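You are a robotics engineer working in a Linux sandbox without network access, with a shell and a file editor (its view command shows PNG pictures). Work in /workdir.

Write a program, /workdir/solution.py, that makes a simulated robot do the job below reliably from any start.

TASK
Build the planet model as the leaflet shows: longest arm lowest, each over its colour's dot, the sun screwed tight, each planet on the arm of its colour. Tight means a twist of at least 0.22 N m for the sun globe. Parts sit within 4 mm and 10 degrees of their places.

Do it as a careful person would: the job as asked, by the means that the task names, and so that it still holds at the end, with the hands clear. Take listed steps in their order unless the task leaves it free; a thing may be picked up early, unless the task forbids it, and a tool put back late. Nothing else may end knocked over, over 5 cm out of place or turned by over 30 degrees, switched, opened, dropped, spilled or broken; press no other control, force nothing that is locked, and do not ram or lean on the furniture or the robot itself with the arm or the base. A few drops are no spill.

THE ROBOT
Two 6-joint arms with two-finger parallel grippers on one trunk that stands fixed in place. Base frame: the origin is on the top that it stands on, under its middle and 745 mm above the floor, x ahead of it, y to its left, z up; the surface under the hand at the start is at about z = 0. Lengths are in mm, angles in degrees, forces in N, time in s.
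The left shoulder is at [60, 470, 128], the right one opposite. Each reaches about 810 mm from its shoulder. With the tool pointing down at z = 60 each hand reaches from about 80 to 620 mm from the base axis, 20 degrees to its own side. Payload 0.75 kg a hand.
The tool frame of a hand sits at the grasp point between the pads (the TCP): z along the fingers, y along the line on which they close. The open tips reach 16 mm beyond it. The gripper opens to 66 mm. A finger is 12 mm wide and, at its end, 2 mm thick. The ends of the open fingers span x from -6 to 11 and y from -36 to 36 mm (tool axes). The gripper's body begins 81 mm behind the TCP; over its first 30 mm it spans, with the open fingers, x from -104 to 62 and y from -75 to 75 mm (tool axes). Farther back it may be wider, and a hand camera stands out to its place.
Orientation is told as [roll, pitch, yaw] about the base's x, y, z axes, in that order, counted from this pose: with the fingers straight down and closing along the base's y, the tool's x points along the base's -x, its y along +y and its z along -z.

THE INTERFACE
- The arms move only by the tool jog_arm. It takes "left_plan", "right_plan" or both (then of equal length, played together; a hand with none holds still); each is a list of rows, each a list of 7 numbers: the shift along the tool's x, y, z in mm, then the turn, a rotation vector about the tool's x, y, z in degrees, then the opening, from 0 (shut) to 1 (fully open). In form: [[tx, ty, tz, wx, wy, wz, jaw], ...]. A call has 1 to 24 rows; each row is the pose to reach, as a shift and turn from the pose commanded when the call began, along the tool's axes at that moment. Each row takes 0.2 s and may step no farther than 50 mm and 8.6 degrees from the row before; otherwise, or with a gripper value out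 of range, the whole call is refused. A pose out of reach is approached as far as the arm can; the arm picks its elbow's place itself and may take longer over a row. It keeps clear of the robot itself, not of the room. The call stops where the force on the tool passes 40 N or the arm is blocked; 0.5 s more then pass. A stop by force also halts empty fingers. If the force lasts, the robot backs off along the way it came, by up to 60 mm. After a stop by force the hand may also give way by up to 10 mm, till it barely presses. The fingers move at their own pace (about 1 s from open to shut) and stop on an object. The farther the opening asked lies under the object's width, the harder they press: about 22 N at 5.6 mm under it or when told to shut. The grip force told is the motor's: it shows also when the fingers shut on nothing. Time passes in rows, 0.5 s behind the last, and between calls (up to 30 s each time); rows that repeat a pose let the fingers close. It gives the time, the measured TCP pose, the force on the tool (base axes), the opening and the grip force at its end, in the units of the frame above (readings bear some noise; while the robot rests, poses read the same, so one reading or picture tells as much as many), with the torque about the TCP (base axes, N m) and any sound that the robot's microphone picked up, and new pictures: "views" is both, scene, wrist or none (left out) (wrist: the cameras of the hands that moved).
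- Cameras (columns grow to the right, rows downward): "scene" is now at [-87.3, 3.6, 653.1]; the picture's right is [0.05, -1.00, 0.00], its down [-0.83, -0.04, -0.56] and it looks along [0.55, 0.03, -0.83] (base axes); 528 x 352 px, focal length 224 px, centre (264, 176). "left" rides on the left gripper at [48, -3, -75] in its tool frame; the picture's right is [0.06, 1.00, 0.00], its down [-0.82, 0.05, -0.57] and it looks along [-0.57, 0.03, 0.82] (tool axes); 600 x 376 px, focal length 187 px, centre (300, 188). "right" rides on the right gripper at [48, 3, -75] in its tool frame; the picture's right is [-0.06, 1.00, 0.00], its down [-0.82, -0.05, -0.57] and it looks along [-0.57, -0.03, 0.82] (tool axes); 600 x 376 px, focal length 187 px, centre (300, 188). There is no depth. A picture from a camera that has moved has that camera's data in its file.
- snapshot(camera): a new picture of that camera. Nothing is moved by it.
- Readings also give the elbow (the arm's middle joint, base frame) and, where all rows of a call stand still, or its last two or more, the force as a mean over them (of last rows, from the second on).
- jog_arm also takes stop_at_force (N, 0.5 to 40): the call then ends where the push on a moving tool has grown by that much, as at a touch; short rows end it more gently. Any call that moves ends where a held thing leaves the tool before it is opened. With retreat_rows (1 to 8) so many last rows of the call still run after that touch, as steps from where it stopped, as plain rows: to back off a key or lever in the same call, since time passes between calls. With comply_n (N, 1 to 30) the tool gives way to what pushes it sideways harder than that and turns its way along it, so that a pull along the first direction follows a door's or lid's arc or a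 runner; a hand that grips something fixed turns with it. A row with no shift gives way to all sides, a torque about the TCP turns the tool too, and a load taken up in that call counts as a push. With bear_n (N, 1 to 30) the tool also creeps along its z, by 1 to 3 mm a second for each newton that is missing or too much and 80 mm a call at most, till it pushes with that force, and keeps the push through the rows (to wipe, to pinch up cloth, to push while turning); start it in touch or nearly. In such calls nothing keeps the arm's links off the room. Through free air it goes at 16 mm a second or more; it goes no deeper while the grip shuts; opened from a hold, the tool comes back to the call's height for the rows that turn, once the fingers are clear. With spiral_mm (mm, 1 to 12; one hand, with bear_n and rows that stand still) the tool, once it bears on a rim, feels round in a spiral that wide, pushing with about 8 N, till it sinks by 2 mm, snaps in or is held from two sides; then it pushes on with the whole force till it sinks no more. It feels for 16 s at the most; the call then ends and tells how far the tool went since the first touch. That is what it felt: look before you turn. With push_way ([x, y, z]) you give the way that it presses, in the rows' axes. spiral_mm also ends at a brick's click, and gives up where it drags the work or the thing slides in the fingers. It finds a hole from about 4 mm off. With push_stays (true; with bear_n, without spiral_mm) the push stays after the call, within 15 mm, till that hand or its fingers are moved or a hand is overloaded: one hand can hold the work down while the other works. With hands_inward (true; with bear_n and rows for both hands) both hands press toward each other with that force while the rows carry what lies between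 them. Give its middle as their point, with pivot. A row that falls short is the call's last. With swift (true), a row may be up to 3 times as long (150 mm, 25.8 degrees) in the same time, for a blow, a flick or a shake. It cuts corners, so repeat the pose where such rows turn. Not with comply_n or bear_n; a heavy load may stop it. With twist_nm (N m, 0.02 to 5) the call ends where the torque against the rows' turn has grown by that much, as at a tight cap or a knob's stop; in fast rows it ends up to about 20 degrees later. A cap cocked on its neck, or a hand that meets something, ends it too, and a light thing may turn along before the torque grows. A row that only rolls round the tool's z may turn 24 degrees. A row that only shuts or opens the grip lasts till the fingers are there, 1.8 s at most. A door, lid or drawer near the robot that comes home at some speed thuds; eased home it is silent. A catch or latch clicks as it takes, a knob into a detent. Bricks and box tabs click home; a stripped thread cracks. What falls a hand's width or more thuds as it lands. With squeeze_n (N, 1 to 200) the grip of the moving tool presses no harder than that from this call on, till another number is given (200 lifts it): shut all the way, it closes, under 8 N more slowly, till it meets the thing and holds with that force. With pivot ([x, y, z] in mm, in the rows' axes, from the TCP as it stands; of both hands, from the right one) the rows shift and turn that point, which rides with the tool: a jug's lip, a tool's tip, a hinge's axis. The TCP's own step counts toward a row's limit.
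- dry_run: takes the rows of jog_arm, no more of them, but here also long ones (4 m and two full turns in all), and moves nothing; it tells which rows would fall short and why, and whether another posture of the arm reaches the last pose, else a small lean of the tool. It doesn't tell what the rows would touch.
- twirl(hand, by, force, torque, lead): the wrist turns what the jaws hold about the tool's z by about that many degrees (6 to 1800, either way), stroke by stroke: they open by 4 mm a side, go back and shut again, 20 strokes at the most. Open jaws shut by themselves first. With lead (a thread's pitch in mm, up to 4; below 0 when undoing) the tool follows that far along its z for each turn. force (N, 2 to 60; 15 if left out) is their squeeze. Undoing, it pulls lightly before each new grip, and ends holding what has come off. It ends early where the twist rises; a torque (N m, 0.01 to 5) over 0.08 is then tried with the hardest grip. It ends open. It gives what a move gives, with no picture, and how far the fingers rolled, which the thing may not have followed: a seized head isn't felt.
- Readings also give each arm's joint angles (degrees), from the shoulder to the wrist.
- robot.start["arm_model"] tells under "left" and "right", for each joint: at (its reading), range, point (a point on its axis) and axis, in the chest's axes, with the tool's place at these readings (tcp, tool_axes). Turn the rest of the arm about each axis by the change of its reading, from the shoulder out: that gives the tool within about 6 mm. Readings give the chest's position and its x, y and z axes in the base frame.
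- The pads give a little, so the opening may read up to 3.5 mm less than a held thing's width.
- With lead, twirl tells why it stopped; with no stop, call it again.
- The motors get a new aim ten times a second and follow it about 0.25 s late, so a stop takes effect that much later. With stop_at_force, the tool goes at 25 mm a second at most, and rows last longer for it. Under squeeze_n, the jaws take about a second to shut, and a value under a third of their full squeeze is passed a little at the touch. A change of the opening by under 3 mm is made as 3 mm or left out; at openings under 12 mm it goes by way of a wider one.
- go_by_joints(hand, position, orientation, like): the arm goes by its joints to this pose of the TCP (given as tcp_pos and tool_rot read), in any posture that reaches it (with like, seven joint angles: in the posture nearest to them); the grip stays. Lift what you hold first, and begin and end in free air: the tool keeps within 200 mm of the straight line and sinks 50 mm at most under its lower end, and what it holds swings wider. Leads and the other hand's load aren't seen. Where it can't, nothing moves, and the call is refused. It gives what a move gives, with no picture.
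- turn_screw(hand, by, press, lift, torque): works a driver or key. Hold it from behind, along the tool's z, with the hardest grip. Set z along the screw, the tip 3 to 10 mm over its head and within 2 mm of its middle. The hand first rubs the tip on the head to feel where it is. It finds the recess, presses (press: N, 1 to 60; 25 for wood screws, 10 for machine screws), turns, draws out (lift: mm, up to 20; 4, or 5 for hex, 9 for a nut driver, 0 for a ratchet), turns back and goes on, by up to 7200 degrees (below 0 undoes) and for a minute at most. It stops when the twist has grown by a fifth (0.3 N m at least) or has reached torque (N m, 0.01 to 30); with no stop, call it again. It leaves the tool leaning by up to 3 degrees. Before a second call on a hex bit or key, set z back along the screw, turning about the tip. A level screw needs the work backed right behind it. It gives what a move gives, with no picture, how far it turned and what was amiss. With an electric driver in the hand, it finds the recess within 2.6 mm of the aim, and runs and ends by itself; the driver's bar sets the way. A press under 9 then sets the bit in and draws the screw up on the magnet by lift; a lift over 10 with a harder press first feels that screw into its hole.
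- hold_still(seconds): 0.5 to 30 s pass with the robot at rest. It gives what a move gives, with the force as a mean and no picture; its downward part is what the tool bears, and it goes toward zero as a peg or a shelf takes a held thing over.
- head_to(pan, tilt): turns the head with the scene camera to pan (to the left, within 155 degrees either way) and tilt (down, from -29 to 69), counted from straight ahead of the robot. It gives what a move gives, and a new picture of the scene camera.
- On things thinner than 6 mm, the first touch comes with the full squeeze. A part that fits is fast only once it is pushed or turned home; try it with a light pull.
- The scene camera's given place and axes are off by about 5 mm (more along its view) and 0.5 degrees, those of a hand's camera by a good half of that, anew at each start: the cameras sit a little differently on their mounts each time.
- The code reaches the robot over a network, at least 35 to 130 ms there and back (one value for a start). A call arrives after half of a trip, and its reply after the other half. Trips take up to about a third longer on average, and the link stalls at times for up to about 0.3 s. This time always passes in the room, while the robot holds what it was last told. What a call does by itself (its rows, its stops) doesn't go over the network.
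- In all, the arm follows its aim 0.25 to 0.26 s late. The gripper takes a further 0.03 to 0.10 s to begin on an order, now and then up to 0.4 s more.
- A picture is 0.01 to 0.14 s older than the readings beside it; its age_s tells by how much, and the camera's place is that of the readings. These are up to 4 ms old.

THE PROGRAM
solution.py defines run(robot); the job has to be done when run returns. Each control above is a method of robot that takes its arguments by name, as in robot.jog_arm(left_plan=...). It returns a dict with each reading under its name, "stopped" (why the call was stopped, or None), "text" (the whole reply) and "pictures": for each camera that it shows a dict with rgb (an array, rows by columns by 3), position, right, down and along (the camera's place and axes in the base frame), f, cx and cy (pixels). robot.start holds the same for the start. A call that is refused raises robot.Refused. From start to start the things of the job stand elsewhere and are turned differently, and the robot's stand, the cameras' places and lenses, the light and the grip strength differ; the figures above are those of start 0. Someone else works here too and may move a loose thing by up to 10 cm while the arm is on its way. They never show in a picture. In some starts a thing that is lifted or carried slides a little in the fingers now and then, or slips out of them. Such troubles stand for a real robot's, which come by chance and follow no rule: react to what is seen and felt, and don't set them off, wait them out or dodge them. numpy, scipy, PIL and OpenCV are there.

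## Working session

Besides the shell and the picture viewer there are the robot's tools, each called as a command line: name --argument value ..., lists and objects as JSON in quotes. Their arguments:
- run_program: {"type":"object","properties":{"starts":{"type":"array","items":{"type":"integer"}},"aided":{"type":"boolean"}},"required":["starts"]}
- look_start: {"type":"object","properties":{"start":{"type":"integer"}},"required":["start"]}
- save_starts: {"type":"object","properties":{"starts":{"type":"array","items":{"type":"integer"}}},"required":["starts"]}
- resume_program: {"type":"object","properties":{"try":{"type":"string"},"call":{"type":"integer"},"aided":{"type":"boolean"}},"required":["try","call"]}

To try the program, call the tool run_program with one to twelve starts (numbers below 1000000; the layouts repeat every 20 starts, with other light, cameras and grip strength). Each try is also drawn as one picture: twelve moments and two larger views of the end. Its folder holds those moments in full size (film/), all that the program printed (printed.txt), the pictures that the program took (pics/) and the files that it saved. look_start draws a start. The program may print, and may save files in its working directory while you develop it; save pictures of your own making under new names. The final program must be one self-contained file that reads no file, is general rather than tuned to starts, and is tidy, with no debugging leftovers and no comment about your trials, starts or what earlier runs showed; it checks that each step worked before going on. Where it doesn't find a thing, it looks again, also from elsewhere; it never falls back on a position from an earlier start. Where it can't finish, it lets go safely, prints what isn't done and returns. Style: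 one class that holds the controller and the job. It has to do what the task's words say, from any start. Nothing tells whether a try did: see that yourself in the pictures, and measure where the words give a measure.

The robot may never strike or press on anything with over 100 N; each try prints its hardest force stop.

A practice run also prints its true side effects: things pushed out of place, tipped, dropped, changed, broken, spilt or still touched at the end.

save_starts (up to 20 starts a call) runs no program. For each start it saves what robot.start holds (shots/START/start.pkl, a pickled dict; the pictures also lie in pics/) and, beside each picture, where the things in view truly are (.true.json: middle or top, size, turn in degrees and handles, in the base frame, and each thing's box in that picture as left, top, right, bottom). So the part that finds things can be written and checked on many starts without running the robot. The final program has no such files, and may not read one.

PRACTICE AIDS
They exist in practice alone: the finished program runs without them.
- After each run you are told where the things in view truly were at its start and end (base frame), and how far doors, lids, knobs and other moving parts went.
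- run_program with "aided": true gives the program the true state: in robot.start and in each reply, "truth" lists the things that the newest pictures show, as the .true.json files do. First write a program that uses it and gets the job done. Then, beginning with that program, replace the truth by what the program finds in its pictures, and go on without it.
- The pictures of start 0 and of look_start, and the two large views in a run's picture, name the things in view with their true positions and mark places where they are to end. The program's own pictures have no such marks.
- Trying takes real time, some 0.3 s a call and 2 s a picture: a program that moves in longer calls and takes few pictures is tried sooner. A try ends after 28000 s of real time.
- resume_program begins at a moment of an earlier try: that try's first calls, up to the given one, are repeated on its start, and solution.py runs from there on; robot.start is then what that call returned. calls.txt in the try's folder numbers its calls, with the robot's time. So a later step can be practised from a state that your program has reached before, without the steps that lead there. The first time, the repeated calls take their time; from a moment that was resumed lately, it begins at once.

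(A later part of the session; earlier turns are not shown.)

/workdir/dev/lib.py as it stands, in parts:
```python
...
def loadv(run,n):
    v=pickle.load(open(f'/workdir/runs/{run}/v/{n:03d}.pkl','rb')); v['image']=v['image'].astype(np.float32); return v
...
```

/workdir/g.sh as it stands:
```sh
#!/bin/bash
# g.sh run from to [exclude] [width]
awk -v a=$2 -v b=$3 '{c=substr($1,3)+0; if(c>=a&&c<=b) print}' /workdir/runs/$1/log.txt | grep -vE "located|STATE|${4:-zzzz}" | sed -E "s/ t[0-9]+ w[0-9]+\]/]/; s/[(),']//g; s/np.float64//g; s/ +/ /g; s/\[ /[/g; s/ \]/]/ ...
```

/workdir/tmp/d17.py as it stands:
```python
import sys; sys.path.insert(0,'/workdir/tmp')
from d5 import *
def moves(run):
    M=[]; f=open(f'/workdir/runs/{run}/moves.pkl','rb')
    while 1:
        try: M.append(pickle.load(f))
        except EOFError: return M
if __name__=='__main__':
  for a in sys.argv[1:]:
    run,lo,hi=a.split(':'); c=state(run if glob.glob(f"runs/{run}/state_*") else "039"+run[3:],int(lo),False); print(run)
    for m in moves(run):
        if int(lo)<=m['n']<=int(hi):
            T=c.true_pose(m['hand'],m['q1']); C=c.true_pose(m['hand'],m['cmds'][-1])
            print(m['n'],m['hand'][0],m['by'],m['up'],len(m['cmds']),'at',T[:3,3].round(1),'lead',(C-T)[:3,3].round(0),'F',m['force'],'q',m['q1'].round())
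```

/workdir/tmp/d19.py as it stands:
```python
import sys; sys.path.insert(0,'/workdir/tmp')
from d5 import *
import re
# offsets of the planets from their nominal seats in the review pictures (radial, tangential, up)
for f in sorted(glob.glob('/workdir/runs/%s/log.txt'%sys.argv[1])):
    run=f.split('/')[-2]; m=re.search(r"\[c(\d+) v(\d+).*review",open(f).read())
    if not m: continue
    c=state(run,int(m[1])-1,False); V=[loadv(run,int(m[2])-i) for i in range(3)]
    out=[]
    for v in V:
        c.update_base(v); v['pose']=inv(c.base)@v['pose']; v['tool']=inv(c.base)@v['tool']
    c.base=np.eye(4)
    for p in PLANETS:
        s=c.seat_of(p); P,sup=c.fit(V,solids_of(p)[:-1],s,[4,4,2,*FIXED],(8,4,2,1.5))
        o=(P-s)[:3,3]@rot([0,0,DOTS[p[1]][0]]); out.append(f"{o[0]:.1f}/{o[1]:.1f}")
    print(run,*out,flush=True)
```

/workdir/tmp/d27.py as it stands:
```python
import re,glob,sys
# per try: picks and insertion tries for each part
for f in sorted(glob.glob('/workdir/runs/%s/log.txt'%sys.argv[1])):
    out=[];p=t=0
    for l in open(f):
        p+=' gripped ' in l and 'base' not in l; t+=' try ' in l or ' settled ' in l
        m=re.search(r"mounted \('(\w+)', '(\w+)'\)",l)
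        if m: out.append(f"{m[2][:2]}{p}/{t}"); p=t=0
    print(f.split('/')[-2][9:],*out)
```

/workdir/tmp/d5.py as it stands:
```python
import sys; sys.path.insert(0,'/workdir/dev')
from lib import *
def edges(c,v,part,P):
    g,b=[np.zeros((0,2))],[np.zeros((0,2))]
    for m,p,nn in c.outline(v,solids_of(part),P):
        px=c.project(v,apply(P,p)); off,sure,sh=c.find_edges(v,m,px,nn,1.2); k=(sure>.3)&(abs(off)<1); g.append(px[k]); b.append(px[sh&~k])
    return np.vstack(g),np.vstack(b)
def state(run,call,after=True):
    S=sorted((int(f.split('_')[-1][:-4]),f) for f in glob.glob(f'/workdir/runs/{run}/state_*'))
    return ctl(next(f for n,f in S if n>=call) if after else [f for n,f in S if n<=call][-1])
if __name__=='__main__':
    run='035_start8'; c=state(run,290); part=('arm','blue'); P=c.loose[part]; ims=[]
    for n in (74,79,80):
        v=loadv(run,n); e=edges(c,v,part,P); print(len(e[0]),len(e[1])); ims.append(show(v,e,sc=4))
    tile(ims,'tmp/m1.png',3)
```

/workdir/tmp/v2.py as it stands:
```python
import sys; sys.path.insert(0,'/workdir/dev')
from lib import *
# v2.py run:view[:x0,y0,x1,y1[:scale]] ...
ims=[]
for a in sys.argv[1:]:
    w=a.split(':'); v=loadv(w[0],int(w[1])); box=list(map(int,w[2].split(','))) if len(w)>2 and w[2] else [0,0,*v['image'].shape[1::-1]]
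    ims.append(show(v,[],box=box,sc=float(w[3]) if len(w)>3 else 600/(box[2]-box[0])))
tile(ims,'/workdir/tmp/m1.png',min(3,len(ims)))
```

```bash
cd /workdir; for d in runs/045*; do echo "== $d"; grep -E "TROUBLE|no sighting|Gave" $d/log.txt | sed -E "s/ t[0-9]+ w[0-9]+\]/]/" | cut -c1-110; grep tighten $d/log.txt | tail -1 | sed -E 's/ +/ /g' | rev | cut -c1-50 | rev; done; python tmp/d27.py '045*'; python tmp/d19.py '045*'
```

```text
== runs/045_start40
[c560 v132] TROUBLE the grey globe has moved in the fingers
== runs/045_start41
[c81 v35] TROUBLE the left hand was stopped: stopped in row 8 (left hand): the held thing left the tool; the c
[c269 v70] TROUBLE the left hand was stopped: stopped in row 5 (left hand): the held thing left the tool; the 
[c828 v177] TROUBLE the orange globe isn't where it was
== runs/045_start44
[c43 v31] TROUBLE the base has been moved
== runs/045_start46
[c50 v31] TROUBLE the fingers can't get down to the dark base
== runs/045_start50
[c883 v187] TROUBLE the yellow globe isn't seated
== runs/045_start51
[c954 v189] TROUBLE the blue globe doesn't go into its place
== runs/045_start52
== runs/045_start54
== runs/045_start55
== runs/045_start57
== runs/045_start58
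== runs/045_start59
[c487 v114] TROUBLE the base's dots don't show
[c500 v116] TROUBLE the base has been moved
[c669 v147] TROUBLE the blue globe is no longer where it was
40 pu1/1 te1/1 ye1/1 or1/1 re1/1 bl1/4 wh1/2 gr1/1 su1/1 gr3/2 wh1/2 bl1/3 re1/4 or1/1 ye1/1 te1/2 pu1/3
41 pu2/1 te2/1 ye1/2 or2/2 re1/1 bl1/2 wh1/2 gr1/1 su1/1 gr1/2 wh1/4 bl1/1 re1/2 or1/1 ye1/8 te1/1 pu1/1
44 pu2/1 te1/2 ye1/1 or1/1 re1/1 bl1/1 wh1/2 gr1/1 su1/1 gr1/1 wh1/2 bl1/1 re1/1 or1/2 ye1/2 te1/3 pu1/1
46 pu1/1 te1/2 ye1/1 or1/1 re1/1 bl1/3 wh1/1 gr1/1 su3/1 gr1/1 wh1/3 bl1/1 re1/1 or1/3 ye1/4 te1/3 pu1/2
50 pu1/1 te3/1 ye1/1 or1/1 re1/1 bl1/1 wh1/1 gr1/1 su1/1 gr1/2 wh1/4 bl1/2 re1/2 or1/2 ye1/1 te1/2 pu1/1
51 pu1/1 te1/2 ye1/4 or1/1 re1/2 bl1/2 wh1/1 gr1/3 su2/2 gr1/3 wh1/1 bl1/14 re1/2 or1/4 ye1/2 te1/2 pu1/1
52 pu1/1 te1/1 ye1/2 or1/1 re1/1 bl1/1 wh1/1 gr1/1 su2/3 gr1/1 wh1/1 bl3/4 re1/1 or1/3 ye1/1 te1/2 pu1/2
54 pu1/1 te2/1 ye1/1 or1/1 re1/1 bl1/1 wh1/2 gr1/1 su1/1 gr1/2 wh1/1 bl1/4 re1/2 or2/2 ye1/2 te1/2 pu1/2
55 pu1/2 te1/1 ye1/1 or1/1 re1/1 bl1/1 wh1/1 gr1/1 su1/1 gr1/1 wh1/1 bl1/1 re1/1 or1/1 ye1/2 te1/1 pu1/1
57 pu1/1 te1/1 ye1/1 or1/1 re1/1 bl1/1 wh1/1 gr1/1 su1/1 gr1/1 wh1/1 bl1/3 re1/1 or1/3 ye1/1 te1/4 pu1/2
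58 pu1/1 te1/2 ye1/1 or1/1 re1/1 bl1/1 wh1/1 gr1/1 su1/1 gr1/2 wh1/5 bl2/2 re1/1 or1/1 ye1/5 te1/4 pu1/2
59 pu1/1 te1/1 ye1/1 or1/1 re1/1 bl1/1 wh1/1 gr1/1 su2/1 gr1/2 wh1/3 bl1/2 re1/1 or1/1 ye1/4 te1/3 pu1/1
045_start40 -0.6/0.0 0.8/-0.5 0.2/0.2 0.4/-0.0 1.6/0.6 0.1/-1.8 -0.3/0.6 -0.2/-0.4
045_start41 -0.4/-0.0 -0.3/0.0 0.5/0.0 0.1/0.3 -0.1/-0.3 -0.1/-1.8 0.1/-0.8 -0.1/-0.9
045_start44 0.1/0.2 0.2/-0.1 0.0/0.7 0.4/-0.2 -0.6/0.2 0.1/-0.3 0.4/-1.0 0.4/-0.9
045_start46 0.3/0.5 -0.1/-0.4 0.2/-1.1 -0.3/-0.0 0.5/0.3 0.3/-0.2 0.8/0.7 -0.4/-1.6
045_start50 -0.4/-1.1 0.7/-0.1 -0.2/1.0 0.4/-0.4 -0.6/1.7 -0.5/-1.8 -0.6/0.2 -0.1/-0.9
045_start51 -0.3/-1.4 0.6/-0.5 -1.5/-0.1 0.6/-1.4 -1.0/0.6 0.2/-2.1 -0.2/-0.4 0.1/-0.3
045_start52 0.1/-0.4 0.3/0.1 -0.1/0.5 0.1/-0.1 -0.9/-0.3 -0.2/-1.5 -0.1/-0.0 0.1/-1.8
045_start54 -0.5/0.1 0.3/-0.4 0.2/-0.2 0.5/0.1 0.6/0.7 -0.1/-0.6 0.0/0.4 0.6/-0.9
045_start55 -0.1/0.4 1.3/0.0 0.4/0.5 0.6/-0.9 -0.1/1.0 -0.0/-1.2 -0.3/0.7 -0.0/-1.0
045_start57 1.0/-0.6 -0.3/0.6 0.2/-0.7 -0.4/0.2 -0.3/-1.0 0.1/1.5 0.9/-1.0 0.6/1.2
045_start58 -0.2/0.0 0.2/-0.1 0.3/0.6 0.4/-0.4 0.6/0.8 -0.1/-1.7 0.2/-1.4 0.1/-1.0
045_start59 0.0/-0.2 -0.6/-0.0 -0.2/-0.2 0.3/0.6 -0.4/1.1 -0.1/-0.4 0.3/0.6 -0.1/-0.5bash: rev: command not found
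bash: rev: command not found
bash: rev: command not found
bash: rev: command not found
bash: rev: command not found
bash: rev: command not found
bash: rev: command not found
bash: rev: command not found
bash: rev: command not found
bash: rev: command not found
bash: rev: command not found
bash: rev: command not found
bash: rev: command not found
bash: rev: command not found
bash: rev: command not found
bash: rev: command not found
bash: rev: command not found
bash: rev: command not found
bash: rev: command not found
bash: rev: command not found
bash: rev: command not found
bash: rev: command not found
bash: rev: command not found
bash: rev: command not found
```

```bash
cd /workdir; for d in runs/045*; do grep tighten $d/log.txt | tail -1 | sed -E 's/ +/ /g' | awk '{print $(NF-2),$(NF-1),$NF}'; done | tr '\n' ' '; echo; ./g.sh 045_start46 36 75 "sighting|peg" 130; python tmp/d17.py 045_start46:42:62 | cut -c1-150; ./g.sh 045_start50 845 895 "foot|peg" 130
```

```text
0.3 0.36 0.34] 0.27 0.3 0.36] 0.34 0.31 0.39] 0.3 0.32 0.36] 0.28 0.32 0.36] 0.28 0.38 0.34] 0.3 0.33 0.38] 0.33 0.4 ] 0.28 0.32 0.38] 0.33 0.3 0.36] 0.3 0.34 0.39] 0.07 0.31 0.39] 
[c40 v30] base 0.94 [344.8 33.83 -0.44] -82.59 0.07
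[c42 v31] base 0.91 [344.57 33.58 -0.72] -82.6 0.03
[c50 v31] at grip [0.08 0.12 2.83]
[c50 v31] TROUBLE the fingers cant get down to the dark base
[c55 v32] base 0.94 [344.7 33.7 -0.33] -82.55 0.04
[c57 v33] base 0.94 [344.66 33.97 -0.11] -82.53 0.13
[c63 v33] at grip [0.31 -0.33 -0.2]
[c64 v33] gripped base dark 11.7 12 32.9
[c66 v33] base lifted 4.07 [339.32 38.85 16.58] [0. 17.13 29.05 33.96 30.99 20.44 3.74]
[c68 v33] base carried [262.15 -13.6 17.67] [8.0 -16.6 -13.9]
[c73 v34] base 0.95 [260.98 -14.73 -0.68] 148.1 0.02
045_start46
43 l shift_base move_base 2 at [335.   47.2 129.2] lead [-1. -1. 23.] F [6.1, -10.9, 0.8] q [58. 21. 82. -5. 64.  5.]
44 l glide close_on 7 at [337.2  42.9 104.4] lead [ 3. -2.  4.] F [-2.4, 2.6, 2.9] q [58. 23. 83. -5. 61.  5.]
45 l settle close_on 3 at [339.4  40.9 109.6] lead [ 3. -2. 24.] F [7.5, -11.4, 0.3] q [58. 23. 83. -5. 60.  5.]
46 l settle close_on 3 at [338.8  41.8 108.2] lead [ 1. -2.  3.] F [-3.3, 4.4, 0.2] q [58. 23. 83. -5. 60.  5.]
47 l glide close_on 8 at [342.8  35.5  86. ] lead [ 3. -3.  6.] F [-6.5, 9.9, -1.0] q [58. 26. 82. -5. 58.  4.]
48 l settle close_on 1 at [343.4  36.1  85.3] lead [ 1. -1.  5.] F [-0.4, 1.8, 2.9] q [58. 26. 82. -5. 58.  5.]
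49 l settle close_on 1 at [342.6  36.   84.2] lead [ 1. -1.  7.] F [-2.6, 5.1, 0.2] q [58. 26. 82. -5. 58.  5.]
50 l settle close_on 3 at [341.6  37.3  87.5] lead [ 3. -3. 25.] F [6.7, -12.6, -1.4] q [58. 26. 83. -5. 58.  4.]
51 l glide recover 13 at [340.7  36.9 161.9] lead [ 1.  0. 28.] F [1.3, -1.0, -6.1] q [58. 22. 73. -5. 71.  4.]
54 l move_base advance 2 at [341.1  37.1 162.8] lead [-0. -0. 15.] F [1.3, -3.1, -0.3] q [58. 22. 73. -5. 71.  4.]
55 l travel look_at 9 at [313.7  67.  179.4] lead [-1. -2.  5.] F [-7.5, 13.3, -5.6] q [58. 28. 59. -2. 98. 15.]
56 l travel shift_base 14 at [329.5  32.7 126.9] lead [-1. -1.  4.] F [-1.2, 2.5, 2.4] q [ 64.  30.  67. -18.  80.  73.]
58 l shift_base move_base 2 at [329.4  32.6 126.7] lead [-1. -1.  4.] F [-0.5, 4.1, 1.2] q [ 64.  30.  67. -18.  80.  73.]
59 l glide close_on 4 at [334.5  33.9 106.8] lead [ 3. -0.  2.] F [0.1, -1.6, 4.4] q [ 64.  31.  70. -18.  76.  73.]
60 l settle close_on 1 at [334.9  33.7 106.5] lead [ 3. -2.  5.] F [-3.0, 2.9, 1.6] q [ 64.  31.  70. -18.  76.  73.]
61 l settle close_on 1 at [335.2  32.7 105.8] lead [ 1. -2.  6.] F [1.0, -3.6, 3.9] q [ 64.  31.  70. -18.  76.  73.]
62 l glide close_on 9 at [339.7  33.5  85.4] lead [3. 1. 2.] F [0.3, -2.0, 4.0] q [ 63.  33.  71. -19.  73.  74.]
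[c845 v178] rest 1.3 [-2.0 -6.7 2.9]
[c848 v179] mounted globe orange [-1.09 -0.79 1.66] 0.62
[c854 v182] pick globe yellow [336.9 -362.98 40.65] [334.24 -362.38 41.91] [336.72 -362.85 40.33] 0.72 0.0
[c861 v182] at grip [0.28 -0.92 0.57]
[c862 v182] gripped globe yellow 52.6 54.0 25.2
[c865 v183] held globe yellow [2.19 -0.21 8.11] [-0.64 0. -0.77] 178.74 0.47 52.6 0
[c867 v184] base 0.89 [261.94 -17.03 -1.08] 144.59 0.15
[c867 v184] held globe yellow [2.59 0.22 8.35] [-0.62 0.02 -0.78] 178.73 0.69 52.6 0
[c867 v184] socket 0.74 [0.17 1.55 0.06]
[c870 v185] held globe yellow [2.55 0.22 8.33] [-0.61 0.03 -0.79] 177.51 0.69 52.6 0
[c870 v185] socket 0.63 [0.15 0.09 0.04]
[c877 v186] socket 0.55 [0.09 -0.17 0.02]
[c877 v186] try 0.0 0 0.3 1.58 -5.28 -4.95
[c877 v186] rest 7.13 [-0.6 -3.1 3.2]
[c878 v186] rest 2.88 [-2.9 -7.6 8.0]
[c879 v186] rest 2.93 [-1.3 -4.1 9.0]
[c880 v186] rest 2.96 [-3.2 -4.6 8.3]
[c883 v187] mounted globe yellow [-1.83 -1.3 2.7] 0.82
[c883 v187] TROUBLE the yellow globe isnt seated
```

```bash
cd /workdir; ./g.sh 045_start51 715 990 "foot|peg|socket" 110
```

```text
[c716 v148] held globe grey [1.11 -0.15 10.96] [-0.4 0.05 -0.92] -118.95 0.55 14.2 0
[c724 v149] try -0.1 0 -0.03 0.4 -7.23 -6.93
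[c724 v149] rest 5.4 [-4.1 -6.4 -0.4]
[c725 v149] rest 1.79 [-1.9 -3.5 3.8]
[c728 v150] mounted globe grey [-0.18 0.17 1.04] 0.59
[c734 v153] pick globe white [235.23 -174.72 30.33] [235.86 -175.9 29.97] [236.27 -174.86 29.03] 0.83 0.0
[c740 v153] at grip [-0.1 0.12 0.25]
[c741 v153] gripped globe white 20.1 21.8 33.3
[c744 v154] held globe white [1.36 -0.12 10.06] [-0.41 -0.02 -0.91] -118.44 0.67 20.1 0
[c748 v155] base 0.69 [264.23 15.9 -0.9] 146.33 0.1
[c748 v155] held globe white [1.5 -0.38 10.13] [-0.4 -0.02 -0.92] -117.58 0.71 20.1 0
[c752 v156] held globe white [1.51 -0.18 10.14] [-0.4 -0.02 -0.92] -118.1 0.74 20.1 0
[c756 v157] try 0.0 0 0.78 0.31 -4.06 -4.6
[c756 v157] rest 8.23 [-1.0 -6.0 -1.3]
[c757 v157] rest 1.18 [-1.3 -10.4 0.5]
[c760 v158] mounted globe white [0.02 0.15 1.15] 0.86
[c766 v161] pick globe blue [337.95 -291.57 31.75] [338.95 -291.54 32.21] [338.3 -291.84 32.74] 0.67 0.0
[c775 v161] at grip [0.17 0.33 -0.34]
[c776 v161] gripped globe blue 20.3 22.9 32.6
[c779 v162] held globe blue [1.54 -0.13 9.13] [-0.42 0.09 -0.9] -148.21 0.73 20.3 0
[c781 v163] base 0.74 [264.71 16.52 -0.65] 146.75 0.06
[c781 v163] held globe blue [1.62 -0.14 9.17] [-0.41 0.09 -0.91] -148.5 0.61 20.3 0
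[c785 v164] held globe blue [1.6 -0.22 9.16] [-0.41 0.08 -0.91] -148.41 0.76 20.3 0
[c796 v165] try 0.0 0 1.08 -0.25 0.07 -0.21
[c799 v166] held globe blue [1.58 -0.16 9.15] [-0.41 0.09 -0.91] -148.32 0.78 20.3 0
[c808 v167] try 0.1 0 0.79 0.31 -0.01 -0.55
[c811 v168] held globe blue [1.58 -0.16 9.14] [-0.43 0.08 -0.9] -147.9 0.76 20.3 0
[c824 v169] try 0.1 0 0.91 0.49 -0.33 -0.42
[c827 v170] held globe blue [1.55 -0.1 9.13] [-0.44 0.09 -0.89] -147.74 0.74 20.3 0
[c838 v171] try 0.0 0 0.48 -0.31 -0.2 -0.39
[c842 v172] held globe blue [1.58 -0.2 9.14] [-0.44 0.08 -0.89] -147.82 0.62 20.3 0
[c846 v173] try 0.2 0 0.87 0.14 -0.09 -0.39
[c849 v174] held globe blue [1.55 -0.09 9.13] [-0.44 0.09 -0.9] -148.08 0.66 20.3 0
[c860 v175] try 0.1 0 0.65 0.7 -0.18 -0.03
[c863 v176] held globe blue [1.58 -0.14 9.14] [-0.44 0.08 -0.9] -148.09 0.63 20.3 0
[c871 v177] try 0.1 0 -0.73 1.37 0.51 0.25
[c875 v178] held globe blue [1.55 -0.07 9.13] [-0.44 0.09 -0.89] -148.13 0.63 20.3 0
[c891 v179] try 0.1 0 1.67 0.61 0.62 -0.41
[c895 v180] held globe blue [1.55 -0.16 9.12] [-0.44 0.08 -0.9] -148.36 0.58 20.3 0
[c906 v181] try 0.3 0 0.85 0.0 0.05 -0.76
[c909 v182] held globe blue [1.59 -0.14 9.14] [-0.44 0.08 -0.89] -148.58 0.54 20.3 0
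[c925 v183] try 0.2 0 2.33 1.67 0.7 0.56
[c928 v184] held globe blue [1.52 -0.16 9.1] [-0.44 0.08 -0.89] -148.73 0.63 20.3 0
[c938 v185] try 0.4 0 -0.38 2.36 0.53 0.13
[c941 v186] held globe blue [1.54 -0.16 9.11] [-0.44 0.08 -0.9] -149.08 0.54 20.3 0
[c945 v187] try 0.5 0 -1.26 1.89 0.53 0.33
[c948 v188] held globe blue [1.53 -0.23 9.1] [-0.44 0.07 -0.89] -149.49 0.53 20.3 0
[c953 v189] try 0.6 0 -0.73 -1.57 0.74 0.52
[c954 v189] TROUBLE the blue globe doesnt go into its place
[c956 v190] held globe blue [1.5 -0.23 9.08] [-0.44 0.07 -0.9] -149.95 0.57 20.3 0
[c960 v191] base 0.81 [264.67 16.48 -0.54] 146.76 0.06
[c960 v191] held globe blue [1.54 -0.16 9.11] [-0.44 0.07 -0.9] -150.52 0.64 20.3 0
[c964 v192] held globe blue [1.49 -0.23 9.08] [-0.44 0.07 -0.9] -150.92 0.74 20.3 0
[c975 v193] try 0.0 0 -0.06 0.28 -6.02 -5.68
[c975 v193] rest 6.45 [-4.3 -9.2 -1.2]
[c976 v193] rest 1.81 [-2.2 -3.7 3.7]
[c979 v194] mounted globe blue [-0.76 -0.04 0.83] 0.72
[c985 v197] pick globe red [292.29 -261.74 28.18] [292.85 -262.65 28.23] [293.11 -262.26 27.72] 0.83 0.0
```

```bash
cd /workdir; cat > tmp/e3.py <<'E'
import re,glob,sys,numpy as np
seqs=[]
for f in sorted(glob.glob(f'/workdir/runs/{sys.argv[1]}/log.txt')):
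    cur=[];col=None
    for l in open(f):
        w=re.sub(r"[(),'\[\]]|np.float64",' ',l).split()
        if 'held' in w[:6] and 'globe' in w: col=w[w.index('globe')+1]
        if 'try' in w[:6]:
            i=w.index('try'); d,_,a,s,z,k=map(float,w[i+1:i+7]); cur.append((a+0.8*d,s,z-0.6*d,d))
        elif ('TROUBLE' in w[:6] or 'mounted' in w[:6]) and cur: seqs.append((f,col,np.array(cur))); cur=[]
n=np.array([len(s[2]) for s in seqs]); print(len(seqs),n.mean(),np.bincount(n))
P=np.array([[s[2][i],s[2][i+1]] for s in seqs for i in range(min(len(s[2])-1,3))])
for k,name in enumerate(['ahead','side']):
    x,y=P[:,0,k],P[:,1,k]; print(name,len(x),'mean',x.mean().round(2),y.mean().round(2),'sd',x.std().round(2),y.std().round(2),'slope',np.polyfit(x,y,1).round(2), 'through0',(x@y/(x@x)).round(2))
F=np.array([s[2][0] for s in seqs]); ok=n==1
print('first ok',F[ok].mean(0).round(2),F[ok].std(0).round(2),'first failed',F[~ok].mean(0).round(2),F[~ok].std(0).round(2))
for c in ['sun','grey','white','blue','red','orange','yellow','teal','purple']:
    m=np.array([s[1]==c for s in seqs]); L=np.array([s[2][-1] for s in seqs])
    print(c,m.sum(),n[m].mean().round(2),'firstfail',F[m&~ok].mean(0).round(2),'last',L[m].mean(0).round(2))
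E
python tmp/e3.py '04[45]*'
```

```text
218 1.8577981651376148 [  0 107  67  28  11   3   0   0   1   0   0   0   0   1]
ahead 171 mean 0.97 0.39 sd 0.98 0.99 slope [0.3 0.1] through0 0.35
side 171 mean 0.3 0.19 sd 0.86 0.66 slope [0.06 0.18] through0 0.13
first ok [-0.05  0.12 -5.82  0.  ] [0.67 0.4  1.22 0.  ] first failed [0.94 0.25 0.48 0.  ] [0.9  0.82 1.04 0.  ]
sun 24 1.33 firstfail [0.77 0.1  0.25 0.  ] last [-0.05  0.31 -6.07  0.1 ]
grey 24 1.46 firstfail [0.76 0.01 0.15 0.  ] last [ 0.08  0.18 -5.61  0.13]
white 24 2.0 firstfail [ 0.97  0.37 -0.01  0.  ] last [-0.2  -0.3  -5.57  0.29]
blue 25 2.28 firstfail [ 0.97 -0.1   0.25  0.  ] last [-0.06  0.11 -5.45  0.28]
red 24 1.46 firstfail [ 1.04  0.41 -0.11  0.  ] last [ 0.02 -0.05 -5.75 -0.  ]
orange 25 1.92 firstfail [1.01 0.16 1.21 0.  ] last [-0.09 -0.03 -6.52  0.88]
yellow 24 2.5 firstfail [0.98 0.8  1.65 0.  ] last [-0.02  0.58 -5.14  1.51]
teal 24 2.21 firstfail [1.07 0.39 0.57 0.  ] last [-0.01 -0.13 -5.76  0.56]
purple 24 1.54 firstfail [ 0.75 -0.18 -0.65  0.  ] last [ 0.22  0.09 -5.85 -0.22]
```

```bash
cd /workdir; ls runs/045_start41 | head -20; sed -n '80,83p' runs/045_start41/calls.txt | cut -c1-300; grep -ihoE "(sound|heard)[^|]{0,80}" runs/04[45]*/calls.txt runs/04[45]*/log.txt | sort | uniq -c | sort -rn | head; cat dev/devkit.py | head -90
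```

```text
calls.txt
film
film.png
log.txt
moves.pkl
pics
printed.txt
solution.py
state_1007.pkl
state_101.pkl
state_1021.pkl
state_1033.pkl
state_1049.pkl
state_1071.pkl
state_1075.pkl
state_1077.pkl
state_129.pkl
state_163.pkl
state_170.pkl
state_186.pkl
80 203.0 s go_by_joints
81 203.8 s go_by_joints
82 205.0 s jog_arm
83 209.2 s jog_arm
"""development harness: logs, saves views and state"""
import re,sys,glob,pickle,time,os
import numpy as np
np.set_printoptions(precision=2,suppress=True,linewidth=220)
def load(src='/workdir/src'):
    code=''.join(open(f).read() for f in sorted(glob.glob(src+'/*.py')))
    ns={}; exec(compile(code,'built','exec'),ns); return ns,code
class Spy:
    def __init__(s,robot): s._r=robot; s.start=robot.start; s.Refused=robot.Refused; s.n=0
    def __getattr__(s,k):
        f=getattr(s._r,k)
        def g(**a):
            r=f(**a); s.n+=1
            print(s.n,k,' / '.join(l for l in r['text'].split('\n') if not re.match(r'(t|left_[\w ]+|right_[\w ]+|chest \w+|head pan, tilt):',l)),file=open('texts.txt','a'))
            return r
        return g
def find_state(r):
    me=np.r_[r['t'],r['left_joint angles'],r['right_joint angles']]; best=(1e9,None)
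    for f in sorted(glob.glob('/workdir/runs/*/states.txt')):
        for l in open(f):
            w=l.split(); d=abs(np.array(w[1:],float)-me).sum()
            if d<=best[0]: best=(d,f.replace('states.txt',f'state_{w[0]}.pkl'))
    print('resumed',best); return best[1]
def dev(Base):
    class Dev(Base):
        def __init__(s,robot,state=None):
            s.logf=open('log.txt','a'); s.nview=0; os.makedirs('v',exist_ok=True); s.t0=time.time()
            robot=Spy(robot)
            if state is None and robot.start['t']>0: state=find_state(robot.start)
            if state is None: super().__init__(robot)
            else:
                d=pickle.load(open(state,'rb')); robot.n=d.pop('_n'); s.failures=0; s.__dict__.update(d); s.robot=robot; s.reading={**s.reading,**robot.start}
        def note(s,*w):
            print(f"[c{s.robot.n} v{s.nview} t{s.reading.get('t',0):.0f} w{time.time()-s.t0:.0f}]",*[round(float(x),2) if isinstance(x,(float,np.floating)) else x for x in w],file=s.logf,flush=True)
        def view(s,c):
            v=super().view(c); s.nview+=1; v['n']=s.nview
            pickle.dump({**v,'image':v['image'].astype('u1'),'truth':s.reading.get('truth'),'call':s.robot.n},open(f'v/{s.nview:03d}.pkl','wb'))
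            return v
        def send(s,hand,commands,look=False,**o):
            q0,c0=s.joints(hand),s.command[hand]
            r=super().send(hand,commands,look,**o)
            pickle.dump(dict(hand=hand,q0=q0,c0=c0,cmds=np.array(commands),q1=s.joints(hand),held=s.held.get(hand,[None])[0],by=sys._getframe(2).f_code.co_name,up=sys._getframe(3).f_code.co_name,n=s.robot.n,force=s.reading[hand+'_force'],torque=s.reading[hand+'_ft_torque']),open('moves.pkl','ab'))
            return r
        def save(s,name):
            d={k:v for k,v in s.__dict__.items() if k not in('robot','logf','t0')}; d['_n']=s.robot.n; d['trouble']=d['trouble'] and str(d['trouble'])
            pickle.dump(d,open(f'state_{name}.pkl','wb')); s.note('STATE',name)
            print(name,s.reading['t'],*s.reading['left_joint angles'],*s.reading['right_joint angles'],file=open('states.txt','a'))
        def checkpoint(s,part): s.save(f"{s.robot.n}")
        def truth(s,name,r=None):
            for t in (r or s.reading).get('truth') or []:
                if t['name'].startswith(name): return t
    return Dev

def guarded(c,f):
    import traceback
    try: f()
    except Exception as e:
        c.note('END',repr(e)); print(traceback.format_exc(),file=open('tb.txt','w'))

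def at_call(Base,robot,run,call,trouble=None):
    """controller for a moment of a try that has no state of its own"""
    fs=[f for f in glob.glob(f'/workdir/runs/{run}/state_*.pkl') if int(f.split('_')[-1][:-4])<=call]
    c=dev(Base)(robot,max(fs,key=lambda f:int(f.split('_')[-1][:-4]))); f=open(f'/workdir/runs/{run}/moves.pkl','rb')
    while 1:
        try: m=pickle.load(f)
        except EOFError: break
        if c.robot.n<m['n']<=call: c.command[m['hand']]=m['cmds'][-1]
    c.robot.n=call; c.trouble=trouble
    return c

def auto(Base,robot):
    """find the try and call that this resume starts from; take over a trouble logged at that call"""
    r=robot.start; best=(1e9,)
    for d in sorted(glob.glob('/workdir/runs/0[3-9]*')+glob.glob('/workdir/runs/1*')):
        if not(os.path.exists(d+'/calls.txt') and os.path.exists(d+'/moves.pkl')): continue
        ns=[int(w[0]) for w in map(str.split,open(d+'/calls.txt')) if w and w[0].isdigit() and abs(float(w[1])-r['t'])<0.11]
        if not ns: continue
        f=open(d+'/moves.pkl','rb')
        while 1:
            try: m=pickle.load(f)
            except EOFError: break
            if abs(m['n']-ns[-1])<6:
                e=abs(np.delete(r[m['hand']+'_joint angles'],2)-m['q1']).sum()
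                if e<=best[0]: best=(e,d.split('/')[-1],ns[-1])
    _,run,call=best; print(best)
    tr=[l.split('TROUBLE')[1] for l in open(f'/workdir/runs/{run}/log.txt') if l.startswith(f'[c{call} ') and 'TROUBLE' in l]
    return at_call(Base,robot,run,call,tr[0] if tr else None)
```

```bash
cd /workdir; grep -iE "sound|thud|crack|click" runs/04[45]*/texts.txt | cut -c1-230 | head -30; cat runs/04[45]*/texts.txt | sed -E 's/^[0-9]+ //; s/[-0-9.]+/N/g' | cut -c1-110 | sort | uniq -c | sort -rn | head -20
```

```text
runs/045_start40/texts.txt:519 jog_arm right joints allow a turn about the tool's z of: [120.0, -220.0] / heard: thud
runs/045_start41/texts.txt:827 jog_arm right joints allow a turn about the tool's z of: [220.0, -120.0] / heard: thud
runs/045_start54/texts.txt:927 jog_arm right joints allow a turn about the tool's z of: [230.0, -120.0] / heard: thud
runs/045_start59/texts.txt:668 jog_arm right joints allow a turn about the tool's z of: [180.0, -170.0] / heard: thud
  11472 jog_arm right joints allow a turn about the tool's z of: [N, N]
   7999 jog_arm left joints allow a turn about the tool's z of: [N, N]
   3252 snapshot taken
    590 dry_run every row is in reach
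    211 dry_run right hand would fall short: row N, N, N, N (row N: the arm would meet the robot's body; short by N mm
    158 go_by_joints 
    133 dry_run left hand would fall short: row N, N, N, N (row N: the arm would meet the robot's body; short by N mm 
     88 dry_run left hand would fall short: row N, N, N (row N: the arm would meet the robot's body; short by N mm and
     34 dry_run right hand would fall short: row N, N, N (row N: the arm would meet the robot's body; short by N mm an
     27 dry_run left hand would fall short: row N (row N: the arm would meet the robot's body; short by N mm and N deg
     25 head_to 
     24 jog_arm right joints allow a turn about the tool's z of: [N, N] / stopped in row N (right hand): the torque gr
     20 dry_run left hand would fall short: row N, N (row N: the arm would meet the robot's body; short by N mm and N 
      7 dry_run right hand would fall short: row N, N (row N: the arm would meet the robot's body; short by N mm and N
      4 jog_arm right joints allow a turn about the tool's z of: [N, N] / heard: thud
      4 jog_arm left joints allow a turn about the tool's z of: [N, N] / stopped in row N (left hand): the held thing 
      4 dry_run right hand would fall short: row N (row N: the arm would meet the robot's body; short by N mm and N de
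      1 jog_arm right joints allow a turn about the tool's z of: [N, N] / stopped in row N (right hand): the held thin
      1 jog_arm right hand out of reach, approached as far as the arm can: row N (row N: the arm would meet the robot'
```

```bash
cd /workdir; ./g.sh 045_start40 505 600 "foot|peg|socket" 130; python tmp/d17.py 045_start40:516:523 045_start54:924:930 045_start41:825:829 045_start59:665:670| cut -c1-120;  ./g.sh 045_start54 920 945 "foot|peg|socket" 130; grep -E "located.*grey" runs/045_start40/log.txt | grep globe | sed -E 's/ +/ /g'| cut -c1-150;  grep -E "located.*teal" runs/045_start54/log.txt | grep globe | sed -E 's/ +/ /g'| cut -c1-150
```

```text
[c505 v120] tighten 0.05 16.5 [0. 0.18 0.21 0.28 0.3 0.36 0.34]
[c510 v121] base 0.76 [248.94 -4.63 0.05] 151.17 0.1
[c510 v121] sun [0.55 0.05 143.26] 0.87
[c521 v124] pick globe grey [505.14 -154.45 7.02] [507.04 -153.89 4.61] [505.23 -154.32 7.08] 0.47 54.98
[c529 v124] at grip [0.17 0.23 0.46]
[c530 v124] gripped globe grey 14.3 15.9 26.9
[c533 v125] held globe grey [3.72 0.01 12.66] [-0.91 0.2 -0.35] -143.13 0.4 14.3 0
[c534 v126] held globe grey [3.78 0.03 12.6] [-0.92 0.2 -0.35] -142.71 0.4 14.3 0
[c537 v126] put down globe grey [121.87 -209.03 7.94] 64.65
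[c545 v129] pick globe grey [120.79 -209.31 6.43] [120.7 -208.96 6.28] [120.71 -209.03 6.27] 0.73 54.64
[c551 v129] at grip [-0.25 -0.57 -1.14]
[c552 v129] gripped globe grey 14.3 15.9 26.5
[c555 v130] held globe grey [2.03 0.15 10.78] [-0.75 0.14 -0.64] -84.03 0.42 14.3 0
[c557 v131] base 0.7 [248.69 -4.48 -0.76] 150.94 0.15
[c557 v131] held globe grey [2.03 0.15 10.78] [-0.75 0.14 -0.64] -84.03 0.02 14.3 1
[c560 v132] held globe grey [2.03 0.15 10.78] [-0.75 0.14 -0.64] -84.03 0.15 14.3 2
[c560 v132] TROUBLE the grey globe has moved in the fingers
[c562 v133] held globe grey [2.03 0.15 10.78] [-0.75 0.14 -0.64] -84.03 0.04 14.3 3
[c567 v134] held globe grey [2.23 -0.03 10.88] [-0.64 0.12 -0.76] -84.77 0.65 14.3 0
[c570 v134] put down globe grey [329.4 -416.41 17.63] 8.45
[c580 v137] pick globe grey [323.98 -426.77 6.87] [323.94 -426.9 6.86] [323.99 -426.86 6.86] 0.73 73.47
[c588 v137] at grip [-0.73 -0.88 0.31]
[c589 v137] gripped globe grey 14.3 15.9 27.2
[c592 v138] held globe grey [2.58 0.05 12.07] [-0.66 0.03 -0.75] 76.55 0.41 14.3 0
[c595 v139] base 0.83 [248.19 -3.94 -1.03] 151.0 0.14
[c595 v139] held globe grey [2.62 -0.05 12.09] [-0.67 0.04 -0.74] 76.46 0.57 14.0 0
[c598 v140] held globe grey [2.64 -0.02 12.1] [-0.68 0.04 -0.73] 76.3 0.55 14.0 0
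045_start40
516 r fetch advance 2 at [249.1  -4.3 191.2] lead [2. 0. 6.] F [-7.1, -16.2, -7.2] q [  66.   31.   52.    2.   99. -140
518 r travel look_at 30 at [ 502.1 -185.9   99.4] lead [ 0.  1. 26.] F [17.1, 9.6, 1.6] q [ 30.  37.  59.   5.  84. -49.
519 r travel look_at 17 at [ 473.8 -153.2   99.2] lead [ 0.  2. 25.] F [15.6, 10.8, 0.9] q [37. 35. 62. -1. 82. 49.]
520 r travel pick 7 at [ 495.9 -158.2   64. ] lead [ 4.  1. 26.] F [13.5, 10.5, 0.3] q [36. 34. 72. -3. 65. 24.]
522 r pick fetch 2 at [ 496.1 -158.6   64.1] lead [ 4.  1. 26.] F [8.4, 6.2, -2.8] q [36. 34. 72. -3. 65. 24.]
523 r glide close_on 7 at [ 502.6 -154.2   43.7] lead [4. 1. 5.] F [-5.6, -3.7, 2.8] q [36. 36. 72. -2. 62. 24.]
045_start54
925 r fetch advance 2 at [ 248.  -157.9  174.6] lead [ 1.  2. 14.] F [0.5, 0.7, -4.8] q [ 60. -17. 125.  -1.  37.  -2.]
927 r travel look_at 15 at [ 178.5 -310.5  106.6] lead [ 1. -1.  4.] F [6.1, 5.6, 0.6] q [ 52. -27. 140.   1.  65. -54.]
930 r travel look_at 23 at [ 140.3 -292.   106.6] lead [ 0. -1.  4.] F [4.0, 7.3, -0.4] q [ 71. -28. 140.  -6.  65.  57.
045_start41
826 r fetch advance 2 at [173.6 -72.  165.2] lead [ 1.  2. 19.] F [-1.7, -3.2, -1.7] q [ 74.  -1. 106.  -5.  56.   1.]
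827 r travel look_at 19 at [ 451.1 -269.7  120. ] lead [-0. -2.  3.] F [3.5, 1.3, 4.5] q [ 26.  18.  86.   1.  76. -49.]
828 r travel look_at 20 at [ 426.5 -237.1  122.3] lead [-0.  1. 18.] F [6.4, 4.0, -1.3] q [34. 17. 88. -5. 76. 50.]
829 r glide recover 10 at [ 426.1 -237.2  161.8] lead [ 2.  1. 22.] F [-0.9, -1.3, -6.5] q [34. 16. 82. -5. 83. 50.]
045_start59
666 r travel look_at 25 at [ 327.9 -359.7  113.9] lead [ 1. -0. -0.] F [0.6, 0.3, 4.6] q [ 21. -11. 125.   3.  63. -51.]
667 r travel look_at 21 at [ 305.3 -324.9  113.7] lead [1. 1. 7.] F [5.3, 2.3, -2.1] q [ 34. -12. 126.  -4.  63.  55.]
668 r travel pick 14 at [ 316.4 -341.8   82.5] lead [ 2. -0.  6.] F [6.0, 4.4, -0.3] q [ 26. -20. 144.   2.  32.  -4.]
670 r glide recover 15 at [ 317.7 -342.7  161.3] lead [ 2.  1. 10.] F [1.8, 1.2, -5.7] q [ 26. -28. 133.   1.  50.  -3.]
[c920 v186] try 2.8 0 -2.84 0.39 -3.35 -5.64
[c920 v186] rest 6.61 [-1.8 -0.4 0.3]
[c921 v186] rest 1.53 [0.5 0.9 5.2]
[c924 v187] mounted globe yellow [-0.66 -0.43 0.85] 0.89
[c935 v192] pick globe teal [142.75 -236.6 12.05] [142.41 -236.71 11.83] [142.46 -236.64 12.08] 0.89 63.72
[c943 v192] at grip [-0.08 -0.47 -0.07]
[c944 v192] gripped globe teal 26.1 28.0 32.4
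[c38 v29 t107 w111] located ('globe', 'grey') 0.59 0.47 [ 502.82 -155.12 16.23] 0.0
[c38 v29 t107 w111] located ('globe', 'grey') 0.55 0.49 [ 493.9 -157.14 24.62] 0.0
[c38 v29 t107 w111] located ('globe', 'grey') 0.53 0.37 [564.35 -99.11 31.99] 0.0
[c519 v123 t937 w1130] located ('globe', 'grey') 0.86 0.61 [ 505.14 -154.45 7.02] 54.98
[c543 v128 t977 w1166] located ('globe', 'grey') 0.91 0.68 [ 120.79 -209.31 6.43] 54.64
[c577 v136 t1046 w1227] located ('globe', 'grey') 0.95 0.81 [ 323.98 -426.77 6.87] 73.47
[c39 v29 t110 w154] located ('globe', 'teal') 0.94 0.93 [ 169.49 -281.64 25.41] 0.0
[c930 v189 t1483 w1712] located ('globe', 'teal') 0.97 0.74 [ 142.67 -236.6 12.13] 69.67
[c933 v191 t1494 w1720] located ('globe', 'teal') 0.97 0.81 [ 142.75 -236.6 12.05] 63.72
```

```bash
cd /workdir; cat > tmp/e4.py <<'E'
import sys; sys.path.insert(0,'/workdir/dev')
from lib import *
for run,name,lo,hi in [('045_start40','mercury',16,126),('045_start54','uranus',16,192),('045_start41','jupiter',16,185),('045_start59','earth',16,152)]:
    last=None
    for n in range(lo,hi):
        v=loadv(run,n)
        for t in v['truth'] or []:
            if t['name'].startswith(name):
                if t['middle']!=last: print(run,'v',n,'c',v['call'],t['middle'], 'prev seen at', seen if last else None)
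                last=t['middle']; seen=(n,v['call'])
E
python tmp/e4.py; python tmp/v2.py 045_start40:130:230,90,370,230 045_start40:131:230,90,370,230 045_start40:132:230,90,370,230 045_start40:133:230,90,370,230 044_start47:130:230,90,370,230 044_start47:132:230,90,370,230
```

```text
Traceback (most recent call last):
  File "/workdir/tmp/e4.py", line 9, in <module>
    if t['middle']!=last: print(run,'v',n,'c',v['call'],t['middle'], 'prev seen at', seen if last else None)
       ~^^^^^^^^^^
KeyError: 'middle'
```

View /workdir/tmp/m1.png

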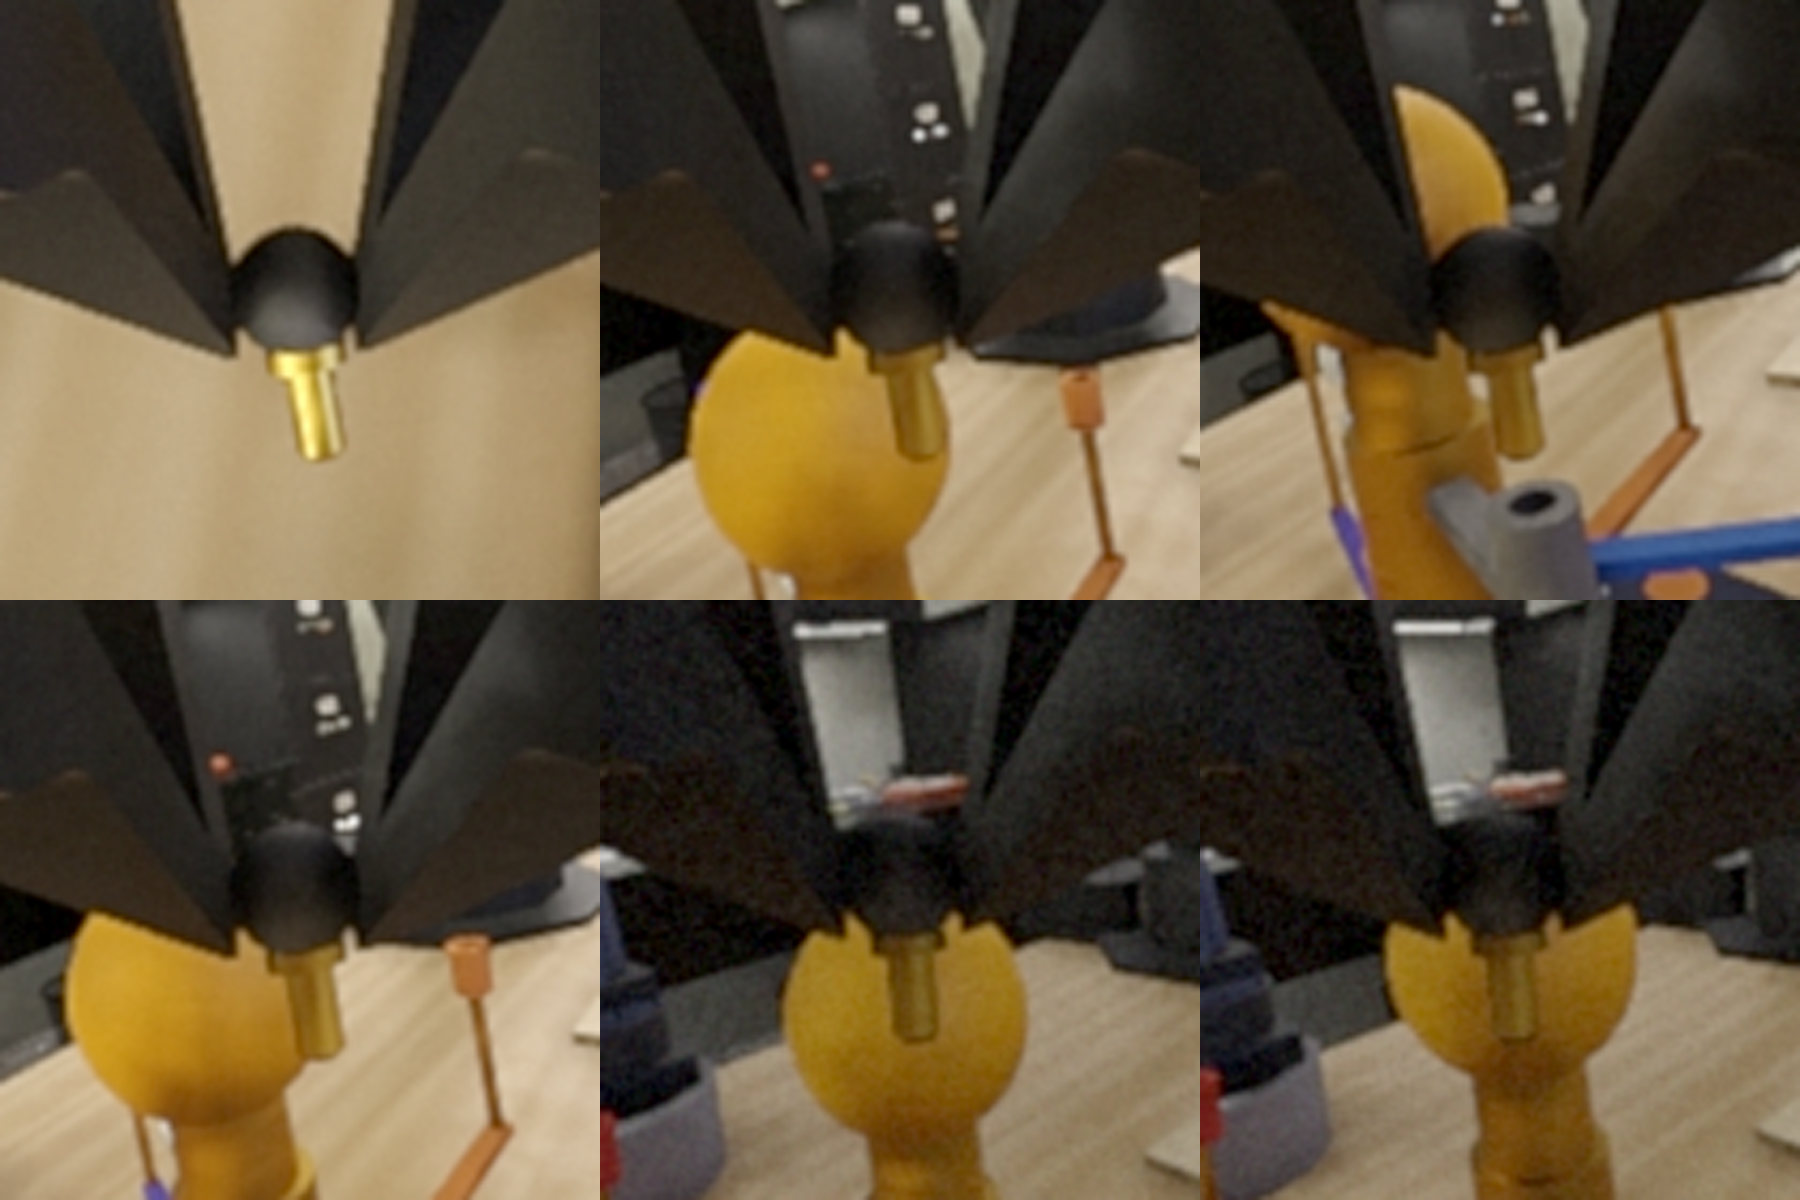

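```bash
cd /workdir; cat > tmp/e4.py <<'E'
import sys; sys.path.insert(0,'/workdir/dev')
from lib import *
for run,name,lo,hi in [('045_start40','mercury',16,125),('045_start54','uranus',16,192),('045_start41','jupiter',16,185),('045_start59','earth',16,152)]:
    last=None
    for n in range(lo,hi):
        v=loadv(run,n)
        for t in v['truth'] or []:
            if t['name'].startswith(name):
                k=[k for k in t if k.startswith(('mid','cen','pos'))][0]
                if last is None or norm(np.subtract(t[k],last))>1.5: print(run,'v',n,'c',v['call'],t[k], 'prev seen at', seen if last else None)
                last=t[k]; seen=(n,v['call'])
E
python tmp/e4.py
```

```text
045_start54 v 16 c 23 [168.0, -280.0, 20.0] prev seen at None
045_start54 v 188 c 927 [144.0, -240.0, 10.0] prev seen at (187, 924)
045_start41 v 16 c 24 [459.0, -245.0, 34.0] prev seen at None
045_start41 v 176 c 827 [445.0, -279.0, 35.0] prev seen at (175, 825)
045_start41 v 177 c 828 [412.0, -292.0, 24.0] prev seen at (176, 827)
045_start59 v 16 c 23 [332.0, -331.0, 25.0] prev seen at None
045_start59 v 147 c 669 [422.0, -303.0, 17.0] prev seen at (146, 667)
```

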